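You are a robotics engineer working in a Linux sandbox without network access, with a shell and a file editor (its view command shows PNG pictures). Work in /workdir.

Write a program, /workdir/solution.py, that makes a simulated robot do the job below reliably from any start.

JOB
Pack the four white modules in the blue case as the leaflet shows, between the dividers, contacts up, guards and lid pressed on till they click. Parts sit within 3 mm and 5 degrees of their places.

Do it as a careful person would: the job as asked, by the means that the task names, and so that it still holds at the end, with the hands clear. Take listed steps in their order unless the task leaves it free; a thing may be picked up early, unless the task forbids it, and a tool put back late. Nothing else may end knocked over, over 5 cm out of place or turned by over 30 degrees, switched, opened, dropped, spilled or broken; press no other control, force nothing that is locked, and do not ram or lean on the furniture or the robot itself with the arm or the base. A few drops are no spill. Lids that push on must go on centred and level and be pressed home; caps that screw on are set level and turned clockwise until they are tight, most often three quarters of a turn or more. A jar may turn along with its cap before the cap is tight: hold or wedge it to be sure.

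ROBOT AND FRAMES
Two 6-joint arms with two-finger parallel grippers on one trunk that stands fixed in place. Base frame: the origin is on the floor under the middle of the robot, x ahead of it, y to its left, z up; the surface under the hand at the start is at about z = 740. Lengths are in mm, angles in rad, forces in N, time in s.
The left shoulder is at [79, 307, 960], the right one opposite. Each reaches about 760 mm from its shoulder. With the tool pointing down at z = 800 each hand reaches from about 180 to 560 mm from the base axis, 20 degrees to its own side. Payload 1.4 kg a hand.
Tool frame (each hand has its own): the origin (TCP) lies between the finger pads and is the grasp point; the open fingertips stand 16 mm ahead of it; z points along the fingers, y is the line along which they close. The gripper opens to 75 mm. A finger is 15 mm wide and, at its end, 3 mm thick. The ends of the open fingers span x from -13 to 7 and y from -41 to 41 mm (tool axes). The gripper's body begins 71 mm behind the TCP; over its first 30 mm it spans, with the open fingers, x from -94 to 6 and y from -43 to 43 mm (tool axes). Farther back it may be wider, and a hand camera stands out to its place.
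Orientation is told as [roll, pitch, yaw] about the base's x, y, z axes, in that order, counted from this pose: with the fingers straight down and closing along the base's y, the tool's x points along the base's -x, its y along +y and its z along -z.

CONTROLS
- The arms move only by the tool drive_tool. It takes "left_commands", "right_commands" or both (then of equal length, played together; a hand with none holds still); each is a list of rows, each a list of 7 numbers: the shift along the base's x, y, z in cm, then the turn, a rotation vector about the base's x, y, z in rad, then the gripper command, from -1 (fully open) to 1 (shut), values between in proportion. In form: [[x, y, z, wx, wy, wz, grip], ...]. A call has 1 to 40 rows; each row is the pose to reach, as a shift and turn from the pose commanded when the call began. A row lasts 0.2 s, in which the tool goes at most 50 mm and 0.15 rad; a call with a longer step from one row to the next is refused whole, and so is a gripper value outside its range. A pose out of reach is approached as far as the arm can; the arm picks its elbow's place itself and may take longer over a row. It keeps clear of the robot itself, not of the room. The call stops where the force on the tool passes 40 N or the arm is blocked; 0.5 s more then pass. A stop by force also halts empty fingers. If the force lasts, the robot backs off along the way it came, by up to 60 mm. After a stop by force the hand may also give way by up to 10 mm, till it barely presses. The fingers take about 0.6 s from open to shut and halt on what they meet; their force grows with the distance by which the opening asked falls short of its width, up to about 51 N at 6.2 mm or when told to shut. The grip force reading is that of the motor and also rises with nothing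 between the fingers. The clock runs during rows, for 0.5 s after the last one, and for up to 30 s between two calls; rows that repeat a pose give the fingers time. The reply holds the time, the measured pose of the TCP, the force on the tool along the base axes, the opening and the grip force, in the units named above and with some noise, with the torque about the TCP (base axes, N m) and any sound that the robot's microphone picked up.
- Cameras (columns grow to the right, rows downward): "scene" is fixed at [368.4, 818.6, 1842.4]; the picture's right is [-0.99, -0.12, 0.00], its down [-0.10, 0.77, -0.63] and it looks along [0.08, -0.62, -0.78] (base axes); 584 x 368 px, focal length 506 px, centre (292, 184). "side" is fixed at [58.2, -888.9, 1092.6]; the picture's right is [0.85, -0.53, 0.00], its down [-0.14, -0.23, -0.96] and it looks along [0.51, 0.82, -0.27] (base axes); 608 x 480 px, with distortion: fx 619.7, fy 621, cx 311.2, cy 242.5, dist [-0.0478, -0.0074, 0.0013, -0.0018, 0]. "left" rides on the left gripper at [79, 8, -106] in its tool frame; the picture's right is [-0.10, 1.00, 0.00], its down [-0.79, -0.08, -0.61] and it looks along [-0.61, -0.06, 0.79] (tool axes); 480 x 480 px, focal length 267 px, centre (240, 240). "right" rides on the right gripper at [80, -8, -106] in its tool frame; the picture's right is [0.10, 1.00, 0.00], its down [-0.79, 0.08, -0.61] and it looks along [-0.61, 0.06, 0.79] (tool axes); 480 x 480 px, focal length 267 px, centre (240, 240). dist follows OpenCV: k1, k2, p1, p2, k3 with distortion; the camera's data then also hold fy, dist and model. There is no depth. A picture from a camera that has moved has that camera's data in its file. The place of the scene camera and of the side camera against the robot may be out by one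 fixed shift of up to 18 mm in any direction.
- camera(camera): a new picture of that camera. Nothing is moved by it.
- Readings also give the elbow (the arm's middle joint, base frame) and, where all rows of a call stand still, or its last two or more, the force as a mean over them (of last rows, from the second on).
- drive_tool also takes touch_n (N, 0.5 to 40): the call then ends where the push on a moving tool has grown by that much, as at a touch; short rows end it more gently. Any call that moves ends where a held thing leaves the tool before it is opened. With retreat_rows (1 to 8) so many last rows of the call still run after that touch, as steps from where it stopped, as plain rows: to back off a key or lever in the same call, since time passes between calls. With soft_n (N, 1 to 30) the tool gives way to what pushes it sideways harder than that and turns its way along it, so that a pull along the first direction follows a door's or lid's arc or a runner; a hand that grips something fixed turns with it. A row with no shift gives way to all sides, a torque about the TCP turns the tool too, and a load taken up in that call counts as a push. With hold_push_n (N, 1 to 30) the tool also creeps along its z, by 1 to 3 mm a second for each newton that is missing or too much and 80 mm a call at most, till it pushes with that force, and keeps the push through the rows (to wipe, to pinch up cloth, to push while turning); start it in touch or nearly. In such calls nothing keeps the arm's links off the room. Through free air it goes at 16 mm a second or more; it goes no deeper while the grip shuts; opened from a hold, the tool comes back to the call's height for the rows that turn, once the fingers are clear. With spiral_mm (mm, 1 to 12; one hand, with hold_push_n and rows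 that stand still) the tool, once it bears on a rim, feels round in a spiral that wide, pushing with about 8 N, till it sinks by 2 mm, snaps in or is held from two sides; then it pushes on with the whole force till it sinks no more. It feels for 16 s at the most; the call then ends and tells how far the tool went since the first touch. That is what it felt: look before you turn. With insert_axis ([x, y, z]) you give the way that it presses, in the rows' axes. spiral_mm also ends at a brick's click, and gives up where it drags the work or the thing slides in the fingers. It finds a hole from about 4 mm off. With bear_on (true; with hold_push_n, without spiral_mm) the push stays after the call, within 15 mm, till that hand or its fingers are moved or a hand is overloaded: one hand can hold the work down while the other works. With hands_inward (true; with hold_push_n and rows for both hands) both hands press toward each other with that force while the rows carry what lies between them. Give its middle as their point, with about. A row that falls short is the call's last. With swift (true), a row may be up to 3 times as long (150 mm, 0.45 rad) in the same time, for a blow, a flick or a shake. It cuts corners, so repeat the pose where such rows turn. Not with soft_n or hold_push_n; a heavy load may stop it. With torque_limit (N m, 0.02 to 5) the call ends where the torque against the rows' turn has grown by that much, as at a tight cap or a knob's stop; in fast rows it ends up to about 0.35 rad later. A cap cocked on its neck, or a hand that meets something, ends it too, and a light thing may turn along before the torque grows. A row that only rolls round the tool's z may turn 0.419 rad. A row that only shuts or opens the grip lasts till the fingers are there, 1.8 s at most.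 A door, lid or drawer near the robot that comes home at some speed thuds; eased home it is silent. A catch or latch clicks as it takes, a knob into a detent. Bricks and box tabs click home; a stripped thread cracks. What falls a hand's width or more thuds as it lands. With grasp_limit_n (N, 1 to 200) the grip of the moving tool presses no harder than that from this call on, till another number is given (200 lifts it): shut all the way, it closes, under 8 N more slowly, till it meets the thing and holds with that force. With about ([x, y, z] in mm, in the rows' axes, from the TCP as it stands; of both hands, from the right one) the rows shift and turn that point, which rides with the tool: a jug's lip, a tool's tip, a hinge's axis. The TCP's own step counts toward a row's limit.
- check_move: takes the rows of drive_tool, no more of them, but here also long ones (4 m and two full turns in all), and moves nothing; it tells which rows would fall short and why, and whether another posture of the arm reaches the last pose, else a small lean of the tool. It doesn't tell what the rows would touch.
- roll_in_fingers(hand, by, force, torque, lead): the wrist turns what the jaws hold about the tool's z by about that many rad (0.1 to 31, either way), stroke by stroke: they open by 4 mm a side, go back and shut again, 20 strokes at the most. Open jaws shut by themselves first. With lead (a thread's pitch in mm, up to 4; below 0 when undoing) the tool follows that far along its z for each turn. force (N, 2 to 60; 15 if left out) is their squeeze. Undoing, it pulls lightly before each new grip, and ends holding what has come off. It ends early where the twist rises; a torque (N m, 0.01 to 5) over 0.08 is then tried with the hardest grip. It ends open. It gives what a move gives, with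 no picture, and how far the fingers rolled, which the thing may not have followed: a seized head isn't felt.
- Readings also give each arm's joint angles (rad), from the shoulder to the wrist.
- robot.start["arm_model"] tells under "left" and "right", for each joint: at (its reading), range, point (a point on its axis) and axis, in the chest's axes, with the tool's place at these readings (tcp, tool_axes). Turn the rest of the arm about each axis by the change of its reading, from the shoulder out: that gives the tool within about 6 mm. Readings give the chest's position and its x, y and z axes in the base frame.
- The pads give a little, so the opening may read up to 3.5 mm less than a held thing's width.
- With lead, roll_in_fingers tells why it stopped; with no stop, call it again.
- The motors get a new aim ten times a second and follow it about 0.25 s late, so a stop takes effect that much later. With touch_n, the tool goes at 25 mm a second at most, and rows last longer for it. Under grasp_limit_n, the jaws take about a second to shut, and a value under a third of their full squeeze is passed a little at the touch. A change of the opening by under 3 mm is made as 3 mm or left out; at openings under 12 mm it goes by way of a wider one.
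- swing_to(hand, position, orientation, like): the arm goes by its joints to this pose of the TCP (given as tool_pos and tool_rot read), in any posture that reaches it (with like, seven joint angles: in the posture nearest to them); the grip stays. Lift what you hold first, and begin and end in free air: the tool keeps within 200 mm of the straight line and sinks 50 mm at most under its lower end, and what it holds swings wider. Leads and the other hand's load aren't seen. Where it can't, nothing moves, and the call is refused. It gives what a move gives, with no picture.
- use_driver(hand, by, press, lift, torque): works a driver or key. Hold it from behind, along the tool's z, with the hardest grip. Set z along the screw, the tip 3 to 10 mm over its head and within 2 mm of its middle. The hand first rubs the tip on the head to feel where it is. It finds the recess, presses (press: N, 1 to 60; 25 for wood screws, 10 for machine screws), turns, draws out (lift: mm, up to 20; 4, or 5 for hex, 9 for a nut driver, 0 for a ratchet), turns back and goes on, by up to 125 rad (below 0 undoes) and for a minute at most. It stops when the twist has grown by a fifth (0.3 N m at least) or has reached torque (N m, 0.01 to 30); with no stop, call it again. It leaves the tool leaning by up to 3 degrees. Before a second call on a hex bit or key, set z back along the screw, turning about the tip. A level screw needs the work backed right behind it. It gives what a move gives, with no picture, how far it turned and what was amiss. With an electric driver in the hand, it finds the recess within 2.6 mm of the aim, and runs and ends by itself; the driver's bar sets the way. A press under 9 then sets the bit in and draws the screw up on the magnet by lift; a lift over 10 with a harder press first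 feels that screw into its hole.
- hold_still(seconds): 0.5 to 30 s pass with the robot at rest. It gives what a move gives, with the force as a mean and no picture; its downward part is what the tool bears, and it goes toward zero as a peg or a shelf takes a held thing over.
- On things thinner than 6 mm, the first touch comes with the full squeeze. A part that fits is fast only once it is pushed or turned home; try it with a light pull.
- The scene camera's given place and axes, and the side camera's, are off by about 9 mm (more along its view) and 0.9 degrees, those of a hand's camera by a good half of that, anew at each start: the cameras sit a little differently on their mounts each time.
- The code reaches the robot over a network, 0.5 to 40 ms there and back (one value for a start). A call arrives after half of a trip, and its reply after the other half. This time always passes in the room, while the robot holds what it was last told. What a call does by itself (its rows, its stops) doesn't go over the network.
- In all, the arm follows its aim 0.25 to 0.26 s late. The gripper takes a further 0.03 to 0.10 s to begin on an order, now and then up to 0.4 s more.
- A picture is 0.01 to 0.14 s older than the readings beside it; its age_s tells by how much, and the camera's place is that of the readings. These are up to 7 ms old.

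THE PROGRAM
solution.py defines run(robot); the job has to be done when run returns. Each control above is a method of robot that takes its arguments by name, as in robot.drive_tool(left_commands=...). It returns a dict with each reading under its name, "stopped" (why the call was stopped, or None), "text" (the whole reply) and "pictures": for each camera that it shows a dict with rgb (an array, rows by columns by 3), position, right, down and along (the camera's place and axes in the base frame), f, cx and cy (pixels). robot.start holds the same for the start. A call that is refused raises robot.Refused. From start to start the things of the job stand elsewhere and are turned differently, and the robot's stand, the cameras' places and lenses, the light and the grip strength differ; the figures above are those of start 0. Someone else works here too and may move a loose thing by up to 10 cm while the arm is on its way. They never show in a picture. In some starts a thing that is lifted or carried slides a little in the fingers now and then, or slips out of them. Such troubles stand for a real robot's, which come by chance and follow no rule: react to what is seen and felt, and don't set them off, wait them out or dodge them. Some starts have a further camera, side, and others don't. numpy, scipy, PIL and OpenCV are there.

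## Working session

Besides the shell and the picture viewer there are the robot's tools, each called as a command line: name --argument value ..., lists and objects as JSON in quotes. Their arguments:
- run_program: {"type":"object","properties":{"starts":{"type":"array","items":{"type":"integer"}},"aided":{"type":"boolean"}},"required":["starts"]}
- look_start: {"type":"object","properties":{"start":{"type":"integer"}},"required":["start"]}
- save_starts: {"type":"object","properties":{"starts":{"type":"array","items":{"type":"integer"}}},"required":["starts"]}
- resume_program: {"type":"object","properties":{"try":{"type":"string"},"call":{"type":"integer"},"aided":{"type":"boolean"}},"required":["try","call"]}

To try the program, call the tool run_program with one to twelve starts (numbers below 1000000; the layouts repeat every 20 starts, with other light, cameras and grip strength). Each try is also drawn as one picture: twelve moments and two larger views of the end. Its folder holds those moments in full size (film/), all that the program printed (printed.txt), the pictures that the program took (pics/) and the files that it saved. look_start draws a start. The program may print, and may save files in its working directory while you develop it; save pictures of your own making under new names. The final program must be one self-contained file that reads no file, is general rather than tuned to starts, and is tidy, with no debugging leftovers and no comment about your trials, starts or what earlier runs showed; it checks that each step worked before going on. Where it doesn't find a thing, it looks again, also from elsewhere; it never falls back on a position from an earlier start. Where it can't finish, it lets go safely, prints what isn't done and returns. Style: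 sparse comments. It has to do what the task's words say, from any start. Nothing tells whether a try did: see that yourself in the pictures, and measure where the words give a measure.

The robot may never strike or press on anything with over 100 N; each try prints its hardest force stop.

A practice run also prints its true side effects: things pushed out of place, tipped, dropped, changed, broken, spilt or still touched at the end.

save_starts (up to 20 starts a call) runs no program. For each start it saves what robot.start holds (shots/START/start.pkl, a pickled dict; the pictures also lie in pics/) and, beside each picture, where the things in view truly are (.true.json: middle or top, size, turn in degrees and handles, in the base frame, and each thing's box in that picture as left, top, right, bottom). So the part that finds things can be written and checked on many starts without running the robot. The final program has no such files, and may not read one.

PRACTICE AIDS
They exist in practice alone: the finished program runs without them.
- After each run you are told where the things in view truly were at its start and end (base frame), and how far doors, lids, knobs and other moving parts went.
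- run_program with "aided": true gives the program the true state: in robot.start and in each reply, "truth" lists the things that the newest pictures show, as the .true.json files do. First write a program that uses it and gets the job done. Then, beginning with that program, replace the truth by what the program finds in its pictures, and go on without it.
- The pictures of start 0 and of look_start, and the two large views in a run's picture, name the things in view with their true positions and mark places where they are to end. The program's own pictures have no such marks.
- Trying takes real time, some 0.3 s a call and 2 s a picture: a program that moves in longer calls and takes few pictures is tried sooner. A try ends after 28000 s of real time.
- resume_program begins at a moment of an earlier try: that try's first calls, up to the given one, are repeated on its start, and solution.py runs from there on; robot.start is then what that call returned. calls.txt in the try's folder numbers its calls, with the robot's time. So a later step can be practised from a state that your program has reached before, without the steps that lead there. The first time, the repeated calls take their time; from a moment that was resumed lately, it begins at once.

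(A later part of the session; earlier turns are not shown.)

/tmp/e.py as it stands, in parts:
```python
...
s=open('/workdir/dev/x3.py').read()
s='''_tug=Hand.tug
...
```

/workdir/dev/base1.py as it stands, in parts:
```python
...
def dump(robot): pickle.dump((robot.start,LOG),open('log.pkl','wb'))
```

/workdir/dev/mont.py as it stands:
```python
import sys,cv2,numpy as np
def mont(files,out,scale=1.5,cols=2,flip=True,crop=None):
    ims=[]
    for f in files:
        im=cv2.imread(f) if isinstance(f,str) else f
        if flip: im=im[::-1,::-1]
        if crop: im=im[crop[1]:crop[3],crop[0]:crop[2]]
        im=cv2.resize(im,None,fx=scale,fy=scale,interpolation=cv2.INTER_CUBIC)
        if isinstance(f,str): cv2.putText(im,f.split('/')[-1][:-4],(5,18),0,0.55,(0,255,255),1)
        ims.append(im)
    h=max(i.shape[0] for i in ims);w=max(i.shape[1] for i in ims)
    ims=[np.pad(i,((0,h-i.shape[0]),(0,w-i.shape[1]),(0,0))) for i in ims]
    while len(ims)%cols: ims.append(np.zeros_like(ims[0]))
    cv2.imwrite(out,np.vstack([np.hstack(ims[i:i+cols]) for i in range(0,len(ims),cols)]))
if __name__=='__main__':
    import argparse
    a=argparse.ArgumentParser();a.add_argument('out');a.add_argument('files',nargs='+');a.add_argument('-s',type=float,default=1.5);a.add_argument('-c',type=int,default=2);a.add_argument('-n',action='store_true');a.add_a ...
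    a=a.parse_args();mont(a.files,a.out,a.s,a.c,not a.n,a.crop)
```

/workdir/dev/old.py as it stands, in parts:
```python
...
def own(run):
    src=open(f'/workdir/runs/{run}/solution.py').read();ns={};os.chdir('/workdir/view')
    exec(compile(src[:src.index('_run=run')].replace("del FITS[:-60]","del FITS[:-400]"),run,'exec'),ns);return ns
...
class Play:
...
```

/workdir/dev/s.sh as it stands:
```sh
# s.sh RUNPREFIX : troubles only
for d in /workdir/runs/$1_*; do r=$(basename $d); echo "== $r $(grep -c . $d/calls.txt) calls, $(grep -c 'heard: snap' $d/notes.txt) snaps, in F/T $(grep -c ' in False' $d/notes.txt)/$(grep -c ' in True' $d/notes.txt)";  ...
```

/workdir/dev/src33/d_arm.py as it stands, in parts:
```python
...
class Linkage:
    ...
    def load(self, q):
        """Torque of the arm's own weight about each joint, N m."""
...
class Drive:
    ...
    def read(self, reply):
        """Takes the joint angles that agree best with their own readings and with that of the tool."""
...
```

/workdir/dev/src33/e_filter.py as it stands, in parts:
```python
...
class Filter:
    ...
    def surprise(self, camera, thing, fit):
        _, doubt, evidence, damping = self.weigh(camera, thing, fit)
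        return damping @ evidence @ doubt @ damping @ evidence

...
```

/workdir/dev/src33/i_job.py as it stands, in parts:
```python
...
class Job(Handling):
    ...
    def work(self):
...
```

```bash
cd /workdir && sh dev/s.sh 033 160 14; cat dev/n.sh
```

```text
== 033_start200 1387 calls, 4 snaps, in F/T 30/12
304 MISHAP the long divider does not go in
1367 MISHAP there is no way to bring the case within reach
== 033_start201 697 calls, 5 snaps, in F/T 0/14
== 033_start202 723 calls, 5 snaps, in F/T 1/14
== 033_start203 737 calls, 5 snaps, in F/T 0/14
667 MISHAP the lid is not where it was
== 033_start204 695 calls, 5 snaps, in F/T 0/14
== 033_start207 726 calls, 5 snaps, in F/T 1/14
== 033_start208 702 calls, 5 snaps, in F/T 2/14
== 033_start209 737 calls, 5 snaps, in F/T 1/14
504 TEXT right hand out of reach, approached as far as the arm can: row 21 (row 21: the arm would meet the other arm; short by 3.0
504 MISHAP the right arm did not get to its aim
505 TEXT right hand out of reach, approached as far as the arm can: row 2 (row 2: the arm would meet the other arm; short by 6.0 m
505 MISHAP the right arm did not get to its aim
506 TEXT right hand out of reach, approached as far as the arm can: row 2 (row 2: the arm would meet the other arm; short by 8.0 m
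506 MISHAP the right arm did not get to its aim
== 033_start210 734 calls, 5 snaps, in F/T 1/14
== 033_start211 818 calls, 5 snaps, in F/T 3/14
54 MISHAP the guard is not where it was
== 033_start216 732 calls, 5 snaps, in F/T 0/14
# n.sh RUN from to : notes
awk -v a=${2:-0} -v b=${3:-99999} '$1+0>=a && $1+0<=b && $1+0>0' /workdir/runs/$1/notes.txt | grep -v '~~' | sed 's/  */ /g;s/\[ /[/g;s/\(\.[0-9]\)[0-9]/\1/g' | cut -c1-130
```

```bash
cd /workdir && grep -nE "PACK|SLIDE|MISHAP|ASIDE|RAKE|DROP|SLIP|miss|TEXT|STOP" runs/033_start200/notes.txt | cut -c1-190 | head -120
```

```text
1:22   miss 22 l mo40/56 0.77
2:28 SLIDE right [[ 561.52 -135.2    -0.42] [ 471.26  -70.1    -1.  ] [ 381.     -5.     -1.57]] [guard guard]
3:28 ASIDE guard left [399.39  39.2 ] [365. 430.] [0. 0. 0.]
5:50 SLIDE right [[ 562.76 -137.84   -0.43] [ 471.88  -71.42   -1.  ] [ 381.     -5.     -1.57]] [guard]
6:50 ASIDE guard left [503.76  18.44] [485. 450.] [ 0.   -0.42  0.  ]
8:76 SLIDE right [[ 563.23 -137.66   -0.44] [ 472.11  -71.33   -1.  ] [ 381.     -5.     -1.57]] []
10:92 PACK long divider left [638.77 166.11 748.27] [-0.   -0.55  3.09]
13:167   miss 167 r ca72/200 
15:171   miss 171 r ca65/196 
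16:171   miss 170 l lo54/103 
19:187   miss 187 r ca75/197 
20:187   miss 186 l lo32/64 
22:192   miss 192 r ca79/198 
23:192   miss 191 l lo32/63 
26:210   miss 210 r ca71/195 
27:210   miss 209 l lo33/63 
29:213   miss 213 r ca80/199 
30:213   miss 212 l lo56/104 
33:229   miss 229 r ca72/194 
34:229   miss 228 l lo58/103 
36:233   miss 233 r ca73/199 
37:233   miss 232 l lo56/105 
40:257   miss 257 r ca71/199 
41:257   miss 256 l lo56/102 
43:260   miss 260 r ca72/195 
44:260   miss 259 l lo32/63 
47:279   miss 279 r ca71/195 
48:279   miss 278 l lo32/63 
50:284   miss 284 r ca70/192 
51:284   miss 283 l lo35/63 
54:304   miss 304 r ca73/196 
55:304   miss 303 l lo34/65 
57:304 MISHAP the long divider does not go in
58:307   miss 307 r ca87/223 
59:307   miss 306 l lo36/67 
61:317   miss 317 r ca79/197 
62:317   miss 316 l lo56/100 
65:341   miss 341 r ca75/192 
66:341   miss 340 l lo46/82 
68:347   miss 347 r ca76/201 
69:347   miss 346 l lo34/62 
72:372   miss 372 r ca73/192 
73:372   miss 371 l lo34/63 
75:376   miss 376 r ca78/194 
76:376   miss 375 l lo57/104 
79:396   miss 396 r ca73/197 
80:396   miss 395 l lo58/104 
82:401   miss 401 r ca79/187 
85:424   miss 424 r ca73/193 
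86:424   miss 423 l lo60/102 
88:430   miss 430 r ca77/197 
91:454   miss 454 r ca82/199 
93:457   miss 457 r ca79/194 
95:462   miss 462 r ca83/190 
98:473   miss 473 r ca85/186 
100:473 MISHAP the long divider does not go in
102:478   miss 478 r ca92/209 
104:488   miss 488 r ca92/203 
107:507   miss 507 r ca91/198 
109:511   miss 511 r ca87/198 
111:520   miss 520 r ca88/199 
114:534   miss 534 r ca91/202 
116:542   miss 542 r ca93/199 
119:559   miss 559 r ca96/195 
121:563   miss 563 r ca96/200 
123:569   miss 569 r ca96/202 
126:580   miss 580 r ca94/200 
128:587   miss 587 r ca93/192 
131:595   miss 595 r ca94/198 
133:603   miss 603 r ca94/195 
136:613   miss 613 r ca92/193 
138:613 MISHAP the long divider does not go in
140:618   miss 618 r ca95/202 
142:623   miss 623 r ca101/199 
145:632   miss 632 r ca100/203 
147:637   miss 637 r ca88/197 
150:647   miss 647 r ca102/197 
152:651   miss 651 r ca102/204 
154:655   miss 655 r ca103/203 
157:665   miss 665 r ca104/196 
159:669   miss 669 r ca97/202 
161:678   miss 678 r ca96/205 
163:684   miss 684 r ca98/206 
166:695   miss 695 r ca93/203 
168:700   miss 700 r ca98/204 
170:704   miss 704 r ca101/197 
173:716   miss 716 r ca99/200 
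175:722   miss 722 r ca100/200 
178:734   miss 734 r ca95/201 
180:734 MISHAP the long divider does not go in
182:739   miss 739 r ca98/211 
184:743   miss 743 r ca90/197 
187:754   miss 754 r ca102/191 
189:758   miss 758 r ca99/198 
192:766   miss 766 r ca99/205 
194:769   miss 769 r ca93/195 
197:777   miss 777 r ca103/197 
199:782   miss 782 r ca104/200 
212:839 PACK long divider left [592.18 165.33 748.23] [ 0.21 -0.28 -0.03]
223:926 PACK cross divider left [547.79 167.43 748.42] [ 0.   -0.28  0.  ]
242:1013 PACK module right [ 430.22 -535.79  739.97] [0. 0. 0.]
254:1057 PACK module right [ 432.22 -421.82  740.07] [0. 0. 0.]
265:1100 PACK module right [ 401.38 -292.04  740.03] [0. 0. 0.]
276:1150 PACK module right [ 442.42 -362.48  740.01] [0. 0. 0.]
287:1187 PACK guard left [366.81 191.36 739.76] [ 0.   -0.56  0.  ]
297:1233 TEXT heard: snap
301:1238 PACK guard left [400.19 311.71 740.  ] [ 0.   -0.42  0.  ]
308:1275 TEXT heard: snap
312:1280 PACK guard left [362.33 427.85 740.03] [ 0.   -0.28  0.  ]
321:1319 TEXT heard: snap
325:1324 PACK guard left [480.59 445.69 739.89] [0. 0. 0.]
334:1362 TEXT heard: snap
338:1367 MISHAP there is no way to bring the case within reach
339:1367 MISHAP there is no way to bring the case within reach
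340:1369 MISHAP there is no way to bring the case within reach
341:1371 MISHAP there is no way to bring the case within reach
342:1373 MISHAP there is no way to bring the case within reach
343:1375 MISHAP there is no way to bring the case within reach
344:1377 MISHAP there is no way to bring the case within reach
345:1379 MISHAP there is no way to bring the case within reach
```

```bash
cd /workdir && sh dev/n.sh 033_start200 76 310 | head -80; cat dev/sh.py; python3 dev/sh.py 033_start200 166 167 170 171 303 304
```

```text
76 SLIDE right [[563.2 -137.6 -0.4] [472.1 -71.3 -1. ] [381. -5. -1.5]] []
86 pick error [0.3 -0.6 -0.4 -0. 0. 0. ] 1.3
92 PACK long divider left [638.7 166.1 748.2] [-0. -0.5 3.0]
126 pick error [-0.3 0.6 -0.0 -0. 0. -0. ] 0.9
164 watch [0.8 -0.4 2.6 0.0 1.6 0.0]
167 miss 167 r ca72/200 
167 hover [0. 16.4 62.0 4.1 37.8 4.1]
171 miss 171 r ca65/196 
171 miss 170 l lo54/103 
171 near [-2.3 -1.0 48.4 -17.7 7.9 -8.3 ]
184 aligned [-1.1 -1.8 47.8 -20.2 0.1 -3.8] [-0. -0.]
187 miss 187 r ca75/197 
187 miss 186 l lo32/64 
187 in False [-0.8 -1.3 47.6 -22.9 -5.4 -0.1]
192 miss 192 r ca79/198 
192 miss 191 l lo32/63 
192 near [-1.4 -1.9 48.3 -18.8 2.1 -3.1]
205 aligned [-0.8 -1.4 47.9 -14.3 -2.9 -3.1] [-0. -0.]
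210 miss 210 r ca71/195 
210 miss 209 l lo33/63 
210 in False [-0.6 -0.8 46.6 -15.1 -13.8 -4.4]
213 miss 213 r ca80/199 
213 miss 212 l lo56/104 
213 near [0.0 -0.5 47.7 -12.5 -3.1 -12.6]
224 aligned [-0.9 -0.4 46.8 -14.0 1.0 -3. ] [-0. 0.8]
229 miss 229 r ca72/194 
229 miss 228 l lo58/103 
229 in False [-0.9 -0.9 46.2 -19.5 -11.9 -1.7 ]
233 miss 233 r ca73/199 
233 miss 232 l lo56/105 
233 near [-0.5 -2.3 47.5 -16.3 -1.1 1.9]
253 aligned [-0.6 -2.2 47.3 -15.5 -1.3 1.9] [-0. -0.8]
257 miss 257 r ca71/199 
257 miss 256 l lo56/102 
257 in False [-0.0 -1.7 46.8 -14.1 -6.8 3.9]
260 miss 260 r ca72/195 
260 miss 259 l lo32/63 
260 near [0.0 -1.7 47.1 -16.1 -7.3 -3.3 ]
275 aligned [-0.2 -1.0 46.2 -15.0 -8.2 -4.7] [0.8 0. ]
279 miss 279 r ca71/195 
279 miss 278 l lo32/63 
279 in False [0.0 -1.6 46.2 -18. -10.1 -4.5]
284 miss 284 r ca70/192 
284 miss 283 l lo35/63 
284 near [-1.4 -1.4 47.2 -17.1 -5.3 -4.9]
299 aligned [-1.1 -1.1 46.4 -22.7 -11.5 0.0] [-0.8 -0. ]
304 miss 304 r ca73/196 
304 miss 303 l lo34/65 
304 in False [-1.0 -1.3 45.9 -26.8 -14.5 0.1 ]
304 MISHAP the long divider does not go in
307 miss 307 r ca87/223 
307 miss 306 l lo36/67 
307 hover [-0.1 1.6 66.8 3.0 -2.2 -14.2]
# sh.py RUN call [call..] [-s scale] [-c x0 y0 x1 y1] [-n]: fits of the run's own code (or -n: present code) at these pictures
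exec(open('/workdir/dev/lib.py').read());exec(open('/workdir/dev/old.py').read())
a=sys.argv[2:];sc=1.1;crop=None
if '-s' in a: i=a.index('-s');sc=float(a[i+1]);del a[i:i+2]
if '-c' in a: i=a.index('-c');crop=list(map(int,a[i+1:i+5]));del a[i:i+5]
ims=[]
for c in a:
    run=sys.argv[1]
    if ':' in c: run,c=c.split(':')
    J,v=world_at(run,int(c));J.case.known=J.case.sightings>0;F=[];_f=J.fit
    J.fit=lambda *x:(F.append(_f(*x)),F[-1])[1]
    roots=[t for t in J.known() if t.root is t and norm(t.pose[:3,3]-v.camera[:3,3])<420]
    if roots: J.measure(v,roots)
    best=max(F,key=share) if F else []
    print(v.call,v.hand.side,label(best));ims.append(picture(v,best,str(v.call),sc,crop))
mont(ims,'/workdir/view/a.png',1,min(len(ims),3 if sc<=1.2 or crop else 2),False)
166 left ca90/145 lo35/63
167 right ca72/200 lo111/143
170 left ca107/158 lo54/103
171 right ca65/197 lo138/166
303 left ca108/159 lo34/65 mo3/5
304 right ca73/196 lo136/168
```

View /workdir/view/a.png

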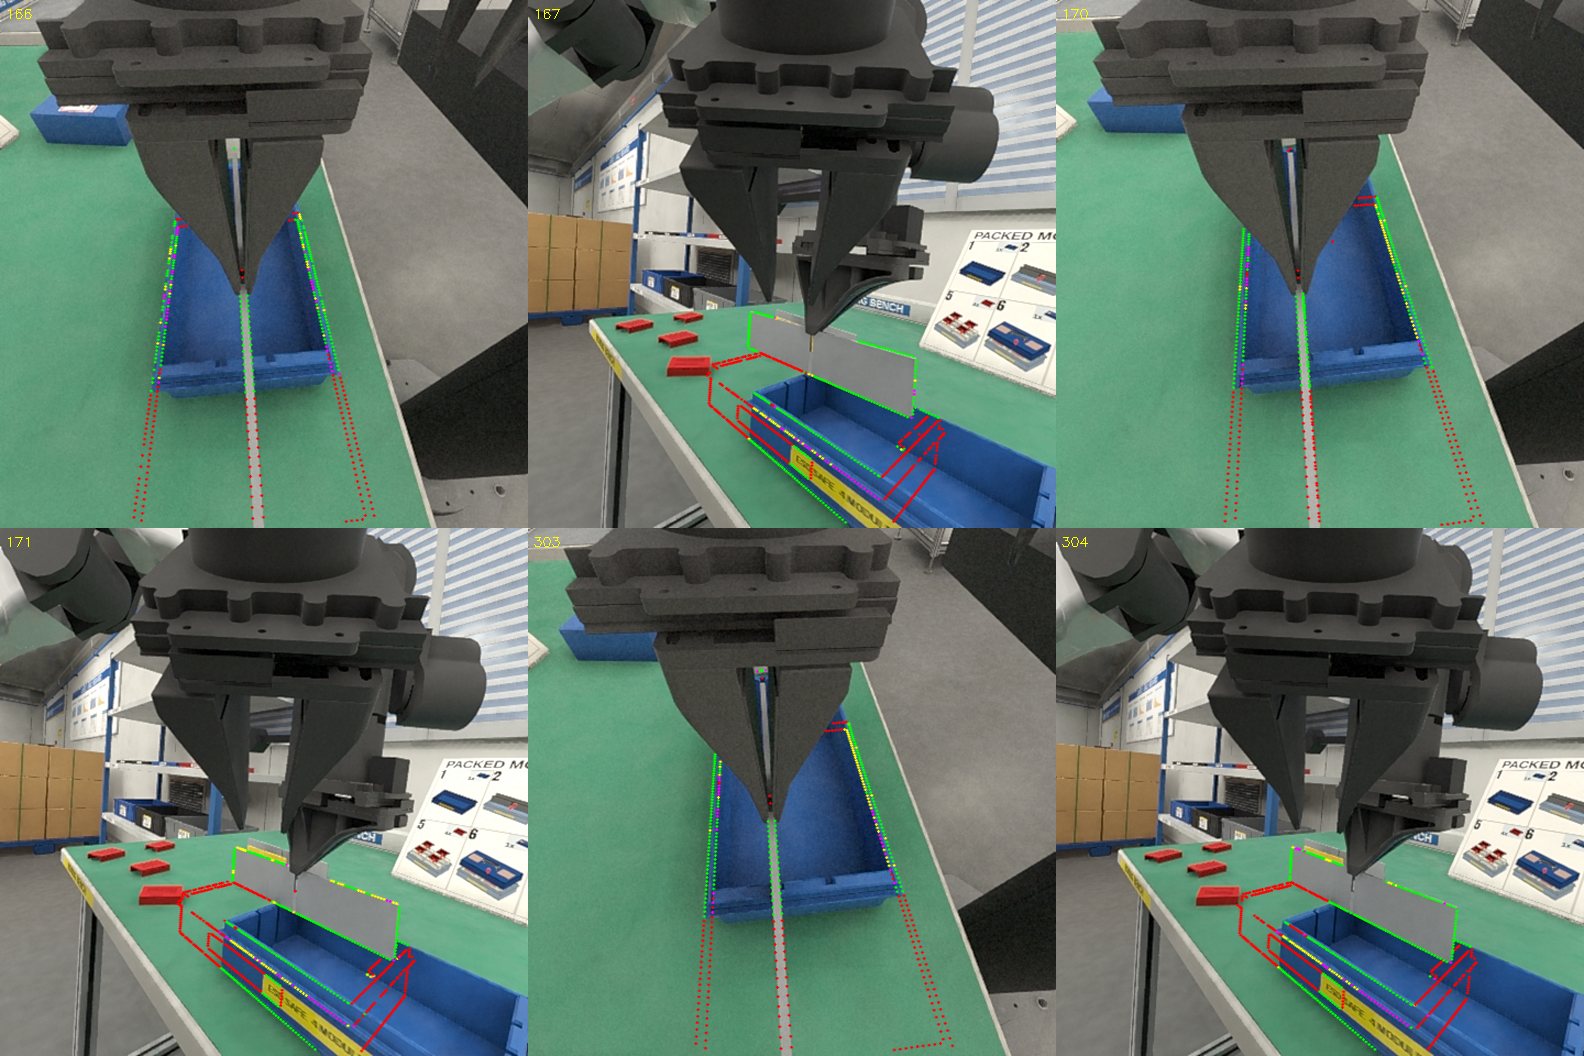

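```bash
cd /workdir && for r in runs/03[123]_*; do echo "$(basename $r) $(grep -E 'miss .* ca[0-9]' $r/notes.txt | wc -l) $(grep -E 'miss .* ca[0-9]' $r/notes.txt | head -6 | awk '{printf "%s%s:%s:%s ",$3,$4,$5,$6}')"; done; cat dev/replay.py; cat dev/old.py; cat dev/lib.py | head -60
```

```text
031_start160 2 530l:ca22/23: 535l:ca29/36: 
031_start161 0 
031_start162 0 
031_start163 0 
031_start164 0 
031_start167 0 
031_start168 2 1594r:ca39/41: 1607r:ca41/43: 
031_start176 0 
032_start185 0 
032_start186 1 22r:ca129/219:0.77 
032_start189 0 
032_start190 13 106r:ca0/152: 112r:ca105/204:ra13/65 122r:ca1/221:ra1/47 132r:ca1/226:ra0/49 142r:ca1/232:ra12/85 152r:ca86/177: 
032_start191 0 
032_start192 0 
032_start193 0 
032_start194 3 564l:ca44/45: 574l:ca30/32: 579l:ca25/30: 
032_start195 0 
032_start197 0 
032_start198 0 
032_start199 0 
033_start200 67 167r:ca72/200: 171r:ca65/196: 187r:ca75/197: 192r:ca79/198: 210r:ca71/195: 213r:ca80/199: 
033_start201 0 
033_start202 0 
033_start203 0 
033_start204 0 
033_start207 0 
033_start208 0 
033_start209 0 
033_start210 0 
033_start211 0 
033_start216 0 
# usage: from a script: exec(lib); exec(replay); J=replay(run, upto)
def load(run):
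    f=open(glob.glob(f'/workdir/runs/{run}*')[0]+'/log.pkl','rb') if not os.path.exists(f'/workdir/runs/{run}') else open(f'/workdir/runs/{run}/log.pkl','rb')
    st=pickle.load(f);L=[]
    try:
        while 1: L.append(pickle.load(f))
    except Exception: pass
    return st,L
class End(BaseException): pass
class Play:
    Refused=KeyError
    def __init__(s,run,upto=10**9): s.start,s.L=load(run);s.upto=min(upto,len(s.L))
    def __getattr__(s,name):
        def call(**k):
            if len(LOG)>=s.upto: raise End
            n,k0,e=s.L[len(LOG)]
            if n!=name or ('camera' in k and k!=k0) or set(k)!=set(k0): print('DIVERGED at',len(LOG),n,name);raise End
            LOG.append(name);e=dict(e)
            if 'pictures' in e: e['pictures']={c:{**p,'rgb':cv2.imdecode(p['rgb'],1)} for c,p in e['pictures'].items()}
            return e
        return call
os.chdir('/workdir/view')
_src=open('/workdir/dev/rec.py').read()
exec(_src[:_src.index('_run=run')].replace("del FITS[:-60]","del FITS[:-400]"))
def replay(run,upto=10**9):
    J=Job(Play(run,upto))
    try: J.work()
    except End: pass
    except Mishap as e: print('Mishap',e)
    return J
def show(calls,scale=1.5,cols=3,crop=None):
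    ims=[]
    for c in calls:
        F=[f for f in FITS if f[0]==c]
        im=draw(F[0][1],[f[3] for f in F],scale)
        if crop: im=im[int(crop[1]*scale):int(crop[3]*scale),int(crop[0]*scale):int(crop[2]*scale)].copy()
        cv2.putText(im,f'{c} '+' '.join('%s%.2f'%(f[2].name[:2],f[3].share) for f in F),(5,18),0,.55,(0,255,255));ims.append(im)
    mont(ims,'/workdir/view/a.png',1,cols,False)
# snapshots of a run's own code at each picture; world_at() rebuilds them with the present code
import copy
def own(run):
    src=open(f'/workdir/runs/{run}/solution.py').read();ns={};os.chdir('/workdir/view')
    exec(compile(src[:src.index('_run=run')].replace("del FITS[:-60]","del FITS[:-400]"),run,'exec'),ns);return ns
def load(run):
    f=open(f'/workdir/runs/{run}/log.pkl','rb');st=pickle.load(f);L=[]
    try:
        while 1: L.append(pickle.load(f))
    except Exception: pass
    return st,L
class End(BaseException): pass
class Play:
    Refused=KeyError
    def __init__(s,run,LOG,upto=10**9): s.start,s.L=load(run);s.upto=min(upto,len(s.L));s.LOG=LOG
    def __getattr__(s,name):
        def call(**k):
            if len(s.LOG)>=s.upto: raise End
            n,k0,e=s.L[len(s.LOG)]
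            if n!=name or ('camera' in k and k!=k0) or set(k)!=set(k0): print('DIVERGED at',len(s.LOG),n,name);raise End
            s.LOG.append(name);e=dict(e)
            if 'pictures' in e: e['pictures']={c:{**p,'rgb':cv2.imdecode(p['rgb'],1)} for c,p in e['pictures'].items()}
            return e
        return call
def state_of(J):
    T=J.things;ref=lambda p:None if p is None else T.index(p) if p in T else p.side
    return copy.deepcopy(dict(doubt=J.filter.doubt,front=J.front,things=[(ref(t.parent),t.local,t.known,t.sightings) for t in T],
        hands=[{**{k:getattr(h,k) for k in('q','errors','slack','width','seen_at')},'cam':h.camera.local,'held':ref(h.held)} for h in J.hands]))
def snaps(run):
    p=f'/workdir/runs/{run}/snaps.pkl'
    if os.path.exists(p.replace('snaps','states')):
        f=open(p.replace('snaps','states'),'rb');S={}
        try:
            while 1: c,side,s=pickle.load(f);d=np.zeros((STATES,STATES));n=len(s['doubt']);d[:n,:n]=s['doubt'];s['doubt']=d;S[c]=(side,s)
        except EOFError: return S
    if not os.path.exists(p):
        ns=own(run);S={};old=ns['World'].snap
        def snap(s,h):
            v=old(s,h);S[len(ns['LOG'])]=(h.side,state_of(s));return v
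        ns['World'].snap=snap
        try: ns['Job'](Play(run,ns['LOG'])).work()
        except (End,Exception) as e: pass
        pickle.dump(S,open(p,'wb'))
    return pickle.load(open(p,'rb'))
_C={}
def world_at(run,call):
    if run not in _C: _C[run]=(*load(run),snaps(run))
    st,L,S=_C[run];call=max(c for c in S if c<=call);side,s=S[call];s=copy.deepcopy(s)
    class R: start=st
    J=Job(R);H={h.side:h for h in J.hands};ref=lambda r:None if r is None else H[r] if r in H else J.things[r]
    J.filter.doubt=s['doubt'];J.front=s['front']
    for t,(p,l,k,n) in zip(J.things,s['things']): t.parent,t.local,t.known,t.sightings=ref(p),l,k,n
    for h,d in zip(J.hands,s['hands']):
        h.camera.local=d.pop('cam');h.held=ref(d.pop('held'));h.__dict__.update(d)
    p=L[call-1][2]['pictures'][side];view=View({**p,'rgb':cv2.imdecode(p['rgb'],1)},H[side].camera.pose);view.hand=H[side];view.call=call
    return J,view
import glob,pickle,sys,time,os
sys.path.insert(0,'/workdir/dev')
for f in sorted(glob.glob('/workdir/src/*.py')): exec(compile(open(f).read(),f,'exec'))
np.set_printoptions(precision=1,suppress=True,linewidth=170)
from mont import mont
from layouts import layout
def draw(view,fits,scale=2):
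    im=cv2.resize(view.rgb.astype(np.uint8)[:,:,::-1],None,fx=scale,fy=scale,interpolation=cv2.INTER_CUBIC)
    im=np.clip(255*(im/255.)**.75,0,255).astype(np.uint8)
    for f in fits:
        px=view.project(apply(f.pose,f.edges.points));off=f.edges.residuals(f.pose,f.found)[0]
        for p,w,o in zip(px,f.weight,off):
            col=(0,255,0) if w>0 and abs(o)<.5 else (0,255,255) if w>0 and abs(o)<1 else (255,0,255) if w>0 else (0,0,255)
            cv2.circle(im,tuple(np.round(((p+.5)*scale-.5)*8).astype(int)),6,col,-1,cv2.LINE_AA,3)
    return im[::-1,::-1].copy()
def label(fits): return ' '.join('%s%d/%d'%(f.shape.name[:2],f.hits,f.expected) for f in fits if f.expected)
def picture(view,fits,text,scale=1.1,crop=None):
    im=draw(view,fits,scale)
    if crop: im=im[int(crop[1]*scale):int(crop[3]*scale),int(crop[0]*scale):int(crop[2]*scale)].copy()
    cv2.putText(im,text,(5,18),0,.45,(0,255,255));return im
```

```bash
cd /workdir && sh dev/n.sh 033_start209 490 530; sh dev/n.sh 033_start203 655 700;  sh dev/n.sh 033_start211 20 80; cat dev/fake.py
```

```text
491 seated True [-0.1 0.4 1.1 0.5 6.1 1.7 ]
491 PACK guard left [371.2 266.2 740. ] [0. 0. 0.]
501 pick error [-0.2 -0.2 0.8 0. 0. -0. ] 1.9
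503 watch [0.0 0.0 1.7 1.2 0.8 -1.5 ]
504 TEXT right hand out of reach, approached as far as the arm can: row 21 (row 21: the arm would meet the other arm; short by 3.0
504 MISHAP the right arm did not get to its aim
505 TEXT right hand out of reach, approached as far as the arm can: row 2 (row 2: the arm would meet the other arm; short by 6.0 m
505 MISHAP the right arm did not get to its aim
506 TEXT right hand out of reach, approached as far as the arm can: row 2 (row 2: the arm would meet the other arm; short by 8.0 m
506 MISHAP the right arm did not get to its aim
522 PACK guard left [365.1 269.2 740.0] [0. 0. 0.]
655 push 5 [-0.0 -0.4 0.7 -9.4 8.5 -4.1]
656 push 10 [-0.1 -0.4 0.5 -9.6 8.8 -4.1]
657 push 15 [-0.2 -1.0 -0.6 -13.0 10.0 -4.1]
658 TEXT heard: snap
658 push 20 [0.6 -1.7 -2. -14.8 9.3 -5.1]
658 pushed 1 [0.6 -1.7 -2. -14.8 9.3 -5.1]
663 seated True [-0.4 -0.5 0.9 0.4 0.0 -1.1]
663 RAKE [[580.1 -456.0 1.3] [529.2 -443.2 1.3] [478.3 -430.3 1.3]] [-0.3 -0.3 -1.5]
665 miss 665 r li1/368 
667 MISHAP the lid is not where it was
671 PACK lid right [501.3 -472.4 740.0] [0. 0. 0.]
683 pick error [0.2 1.6 5.8 -0.0 0.0 0. ] 1.1
685 watch [0.6 -0.6 2.6 0.3 1.2 -0.2]
688 hover [3.1 4.8 46.9 7.4 2.9 0.9]
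697 near [2.0 -0.3 38.5 -21.8 -9.1 6.8]
28 SLIDE right [[473.8 -306.3 -1.5] [329.4 -200.6 -1.5] [345. -5. -1.5]] [module guard guard guard guard]
28 ASIDE module right [279.9 -336.4] [248. -450.] [0. 0. 0.]
38 pick error [-0.3 0.3 -0.3 -0. 0. -0. ] 2.3
50 SLIDE right [[473.0 -306.3 -1.5] [329.0 -200.7 -1.5] [345. -5. -1.5]] [guard guard guard guard]
50 ASIDE guard left [307.9 23.9] [368. 270.] [0. 0. 0.]
52 miss 52 l gu0/80 
54 MISHAP the guard is not where it was
56 SLIDE right [[472.9 -297.9 -1.5 ] [328.9 -196.4 -1.5] [345. -5. -1.5]] [guard guard guard guard]
56 ASIDE guard left [233.9 40.4 ] [368. 270.] [0. 0. 0.]
68 pick error [-1.9 -0.7 -3.3 0. 0. -0.0] 1.9
76 SLIDE right [[472.8 -295.6 -1.5 ] [328.9 -195.3 -1.5] [345. -5. -1.5]] [guard guard guard]
76 ASIDE guard left [298.7 108.8] [488. 250.] [0. 0. 0.]
# kinematic dry run of planner on true layouts (no vision)
exec(open('/workdir/dev/lib.py').read())
NAMES={'case':'transit case','lid':'case lid','module':'white module','guard':'contact guard','long divider':'long divider','cross divider':'cross divider'}
def note(*a):
    if a[0]=='down': return
    if a[0]=='MISHAP': raise AssertionError(a[1])
    if VERB and a[0].isupper(): print('  ',*[np.round(x,2).tolist() if isinstance(x,np.ndarray) else x.shape.name if isinstance(x,Thing) else [y.shape.name for y in x] if isinstance(x,list) else x for x in a])
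MILLI=1;VERB='-v' in sys.argv
def follow(self,path,free=True,**o):
    for q in path:
        STAT['gap']=min(STAT['gap'],gap(self.balls(q),self.other.balls(self.other.q)))
    self.q=np.array(path[-1]);STAT['rows']+=len(path);return True
Hand.follow=follow;Hand.play=lambda s,*a,**k:True;Hand.align=lambda s,*a,**k:True;Hand.feed=lambda s,t,h,*a,**k:(setattr(s,"q",s.upward(s.solve(t,-.06),h)[-1]),True)[1]
def sink(s,h,p,force=3):
    if s.held and s.held.shape in(GUARD,MODULE) and h<TABLE: h=TABLE
    s.q=s.q+SHOULDER*(apply(s.pose,p)[2]-h)/s.lever(s.q);return True
Hand.sink=sink;Hand.holds=lambda s:True;Hand.reply=collections.defaultdict(int);Hand.anchor=lambda s:setattr(s,'adrift',False)
Hand.draw_out=lambda s,f:(s.rise(16),True)[1];Hand.level=Hand.pinch=lambda *a:None;Hand.push=lambda s,*a:setattr(s,'clicks',1)
Job.look=lambda s,*a,**k:collections.defaultdict(lambda:True);Job.snap=lambda s,h:None;Job.study=lambda s,*a:None;Job.survey=lambda s:None
for nm in('set_aside','drag','post_watcher'):
    def w(old,nm):
        def f(*a,**k): STAT[nm]=STAT.get(nm,0)+1;assert STAT[nm]<30;return old(*a,**k)
        return f
    setattr(Job,nm,w(getattr(Job,nm),nm))
_pc=plan_carry
def plan_carry(w,t,*a,**k):
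    p=_pc(w,t,*a,**k)
    if p: r=p.grasp[:3,2];STAT['leans'].append('%s%s%d/%d'%(t[0].shape.name[0],p.hand.side[0].upper(),np.degrees(np.arcsin(abs(r[0])))+.5,np.degrees(np.arcsin(abs(r[1])))+.5))
    return p
_pw=plan_watch
def plan_watch(*a):
    q=_pw(*a);STAT['blind']=STAT.get('blind',0)+(q is None);return q
print=(lambda p:lambda *a,**k:None if str(a[0]).startswith('The case') else p(*a,**k))(print)
def setup(s):
    class R: start=pickle.load(open(f'/workdir/shots/{s%20}/start.pkl','rb'))
    J=Job(R);L=layout(s%20)
    for t in J.things:
        if t.shape in(RACK,LONG,CROSS): continue
        u=[u for u in L if u['name']==NAMES[t.shape.name]]
        if not u: print('missing',t.shape.name);continue
        L.remove(u[0]);t.put(None,flat_pose(*u[0]['centre'][:2],np.radians(u[0]['yaw'])),SHIFTED)
    c=[u for u in L if u['name']=='cross divider'][0]['centre'];J.rack.put(None,flat_pose(c[0]+45,c[1],-np.pi/2),SHIFTED);J.front=c[0]-240;J.ends=[c[1]-840,c[1]+330]
    if '-r' in sys.argv:
        g=np.random.default_rng(s);W=pose((*g.normal(0,7,2),0),turn((0,0,g.normal(0,.02))))
        for t in J.things:
            if t.parent is None: t.local=W@t.local@flat_pose(*g.normal(0,2,2),g.normal(0,.02),0)
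        J.front+=W[0,3]+g.normal(0,3)
    for h in J.hands: h.q=h.home;h.adrift=False
    J.calibrate=lambda:None
    return J
if __name__=='__main__':
  for s in [int(a) for a in sys.argv[1:] if a[0]!='-'] or range(20):
    STAT=dict(gap=999,rows=0,leans=[]);J=setup(s);t0=time.time()
    try: J.work();r='ok'
    except (Mishap,AssertionError) as e: r=repr(e)
    print(s,r,'gap %.0f aside %d drag %d blind %d %.0fs'%(STAT['gap'],STAT.get('set_aside',0),STAT.get('drag',0),STAT.get('blind',0),time.time()-t0),' '.join(l for l in STAT['leans'] if not l.endswith('L0/0') and not l.endswith('R0/0')),flush=True)
```

```bash
cd /workdir && cat > dev/shares.py <<'E'
exec(open('/workdir/dev/lib.py').read());exec(open('/workdir/dev/old.py').read())
import inspect as I
for run in sys.argv[1:]:
    ns=own(run);W=ns['World'];m=W.measure;f=W.fit;out=[];cur=[]
    def fit(s,view,things,widen):
        F=f(s,view,things,widen)
        cur.append((widen,things,F,[s.filter.surprise(view.hand.camera,t,x) for t,x in zip(things,F)]));return F
    def measure(s,view,roots,**k):
        del cur[:];V=m(s,view,roots,**k)
        w,T,F,S=max(cur,key=lambda c:ns['share'](c[2]));who=[x.function for x in I.stack(0)[1:4]]
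        for r in roots:
            if r.parent is None:
                G=[x for t,x in zip(T,F) if t.root is r];i=T.index(r)
                out.append((run,view.call,view.hand.side,who[1] if who[0]=='look' else who[0],r.shape.name,roots.index(r),V[r],w,F[i].hits,F[i].expected,sum(x.hits for x in G),sum(x.expected for x in G),S[i]))
        return V
    W.fit=fit;W.measure=measure
    try: ns['Job'](Play(run,ns['LOG'],400 if run.endswith('200') else 10**9)).work()
    except End: pass
    pickle.dump(out,open(f'/workdir/view/shares_{run}.pkl','wb'));print(run,len(out),len(ns['LOG']),flush=True)
E
export OMP_NUM_THREADS=1 OPENBLAS_NUM_THREADS=1
(timeout 560 python3 dev/shares.py 033_start200 033_start201 033_start202 033_start203 033_start204 033_start207 2>&1 | tail -12) & (timeout 560 python3 dev/shares.py 033_start208 033_start209 033_start210 033_start211 033_start216 2>&1 | tail -12); wait
```

```text
033_start200 118 400
The case is packed and its lid has clicked.
033_start201 272 697
The case is packed and its lid has clicked.
033_start202 259 723
The case is packed and its lid has clicked.
033_start203 314 737
The case is packed and its lid has clicked.
033_start208 293 702
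The case is packed and its lid has clicked.
033_start209 277 737
The case is packed and its lid has clicked.
033_start210 256 734
```

```bash
cd /workdir && python3 - <<'E'
import pickle,glob,numpy as np,collections
R=[r for f in sorted(glob.glob('view/shares_*.pkl')) for r in pickle.load(open(f,'rb')) if '200' not in r[0] or r[1]<160]
G=collections.defaultdict(list)
for r in R:
    if r[11]>=20: G[r[3],r[4]].append(r)
for k,v in sorted(G.items()):
    s=np.array([r[10]/r[11] for r in v]);print(k,len(v),np.percentile(s,[0,1,5,50]).round(2))
print('surprised')
for r in R:
    if r[12]>22 and r[6] and r[10]/r[11]<0.85: print(r[:12],round(r[12]))
print('200');
for r in pickle.load(open('view/shares_033_start200.pkl','rb')):
    if 160<r[1]<200: print(r)
E
```

```text
('adopt', 'case') 7 [0.86 0.86 0.87 0.91]
('adopt', 'guard') 29 [0.86 0.86 0.87 0.98]
('adopt', 'lid') 8 [0.84 0.84 0.85 0.92]
('adopt', 'module') 35 [0.49 0.5  0.52 0.99]
('adopt', 'rack') 7 [0.86 0.86 0.87 0.93]
('find_seated', 'case') 144 [0.74 0.75 0.79 0.92]
('hover', 'case') 54 [0.64 0.67 0.76 0.96]
('hover', 'guard') 193 [0.57 0.76 0.83 0.97]
('hover', 'lid') 43 [0.   0.   0.01 0.85]
('hover', 'module') 105 [0.74 0.78 0.88 0.98]
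('hover', 'rack') 70 [0.69 0.74 0.86 0.97]
('inspect', 'case') 484 [0.67 0.72 0.76 0.92]
('put_down', 'case') 1 [0.96 0.96 0.96 0.96]
('put_down', 'guard') 46 [0.86 0.86 0.88 0.97]
('put_down', 'module') 5 [0.95 0.95 0.95 0.98]
('put_down', 'rack') 4 [0.84 0.85 0.86 0.97]
('study', 'case') 30 [0.85 0.86 0.88 0.97]
('study', 'guard') 63 [0.55 0.71 0.91 0.99]
('study', 'lid') 22 [0.84 0.84 0.86 0.96]
('study', 'module') 49 [0.37 0.63 0.93 0.99]
('study', 'rack') 24 [0.54 0.61 0.83 0.93]
surprised
('033_start209', 666, 'right', 'hover', 'lid', 0, True, 4, np.int64(191), np.int64(256), np.int64(191), np.int64(256)) 39
200
('033_start200', 167, 'right', 'inspect', 'case', 0, False, 4, np.int64(72), np.int64(200), np.int64(72), np.int64(200), np.float64(51.929766936299046))
('033_start200', 166, 'left', 'inspect', 'case', 0, True, 4, np.int64(89), np.int64(146), np.int64(89), np.int64(146), np.float64(44.28893579645972))
('033_start200', 171, 'right', 'inspect', 'case', 0, False, 1, np.int64(65), np.int64(196), np.int64(65), np.int64(196), np.float64(14.921377978043934))
('033_start200', 170, 'left', 'inspect', 'case', 0, True, 1, np.int64(106), np.int64(157), np.int64(106), np.int64(157), np.float64(1.1204691099125759))
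('033_start200', 187, 'right', 'inspect', 'case', 0, False, 4, np.int64(75), np.int64(197), np.int64(75), np.int64(197), np.float64(13.618932671335466))
('033_start200', 186, 'left', 'inspect', 'case', 0, True, 1, np.int64(104), np.int64(157), np.int64(104), np.int64(157), np.float64(0.4257822256508988))
('033_start200', 192, 'right', 'inspect', 'case', 0, False, 4, np.int64(79), np.int64(198), np.int64(79), np.int64(198), np.float64(22.67061036327787))
('033_start200', 191, 'left', 'inspect', 'case', 0, True, 1, np.int64(106), np.int64(158), np.int64(106), np.int64(158), np.float64(0.7657684225935154))
```

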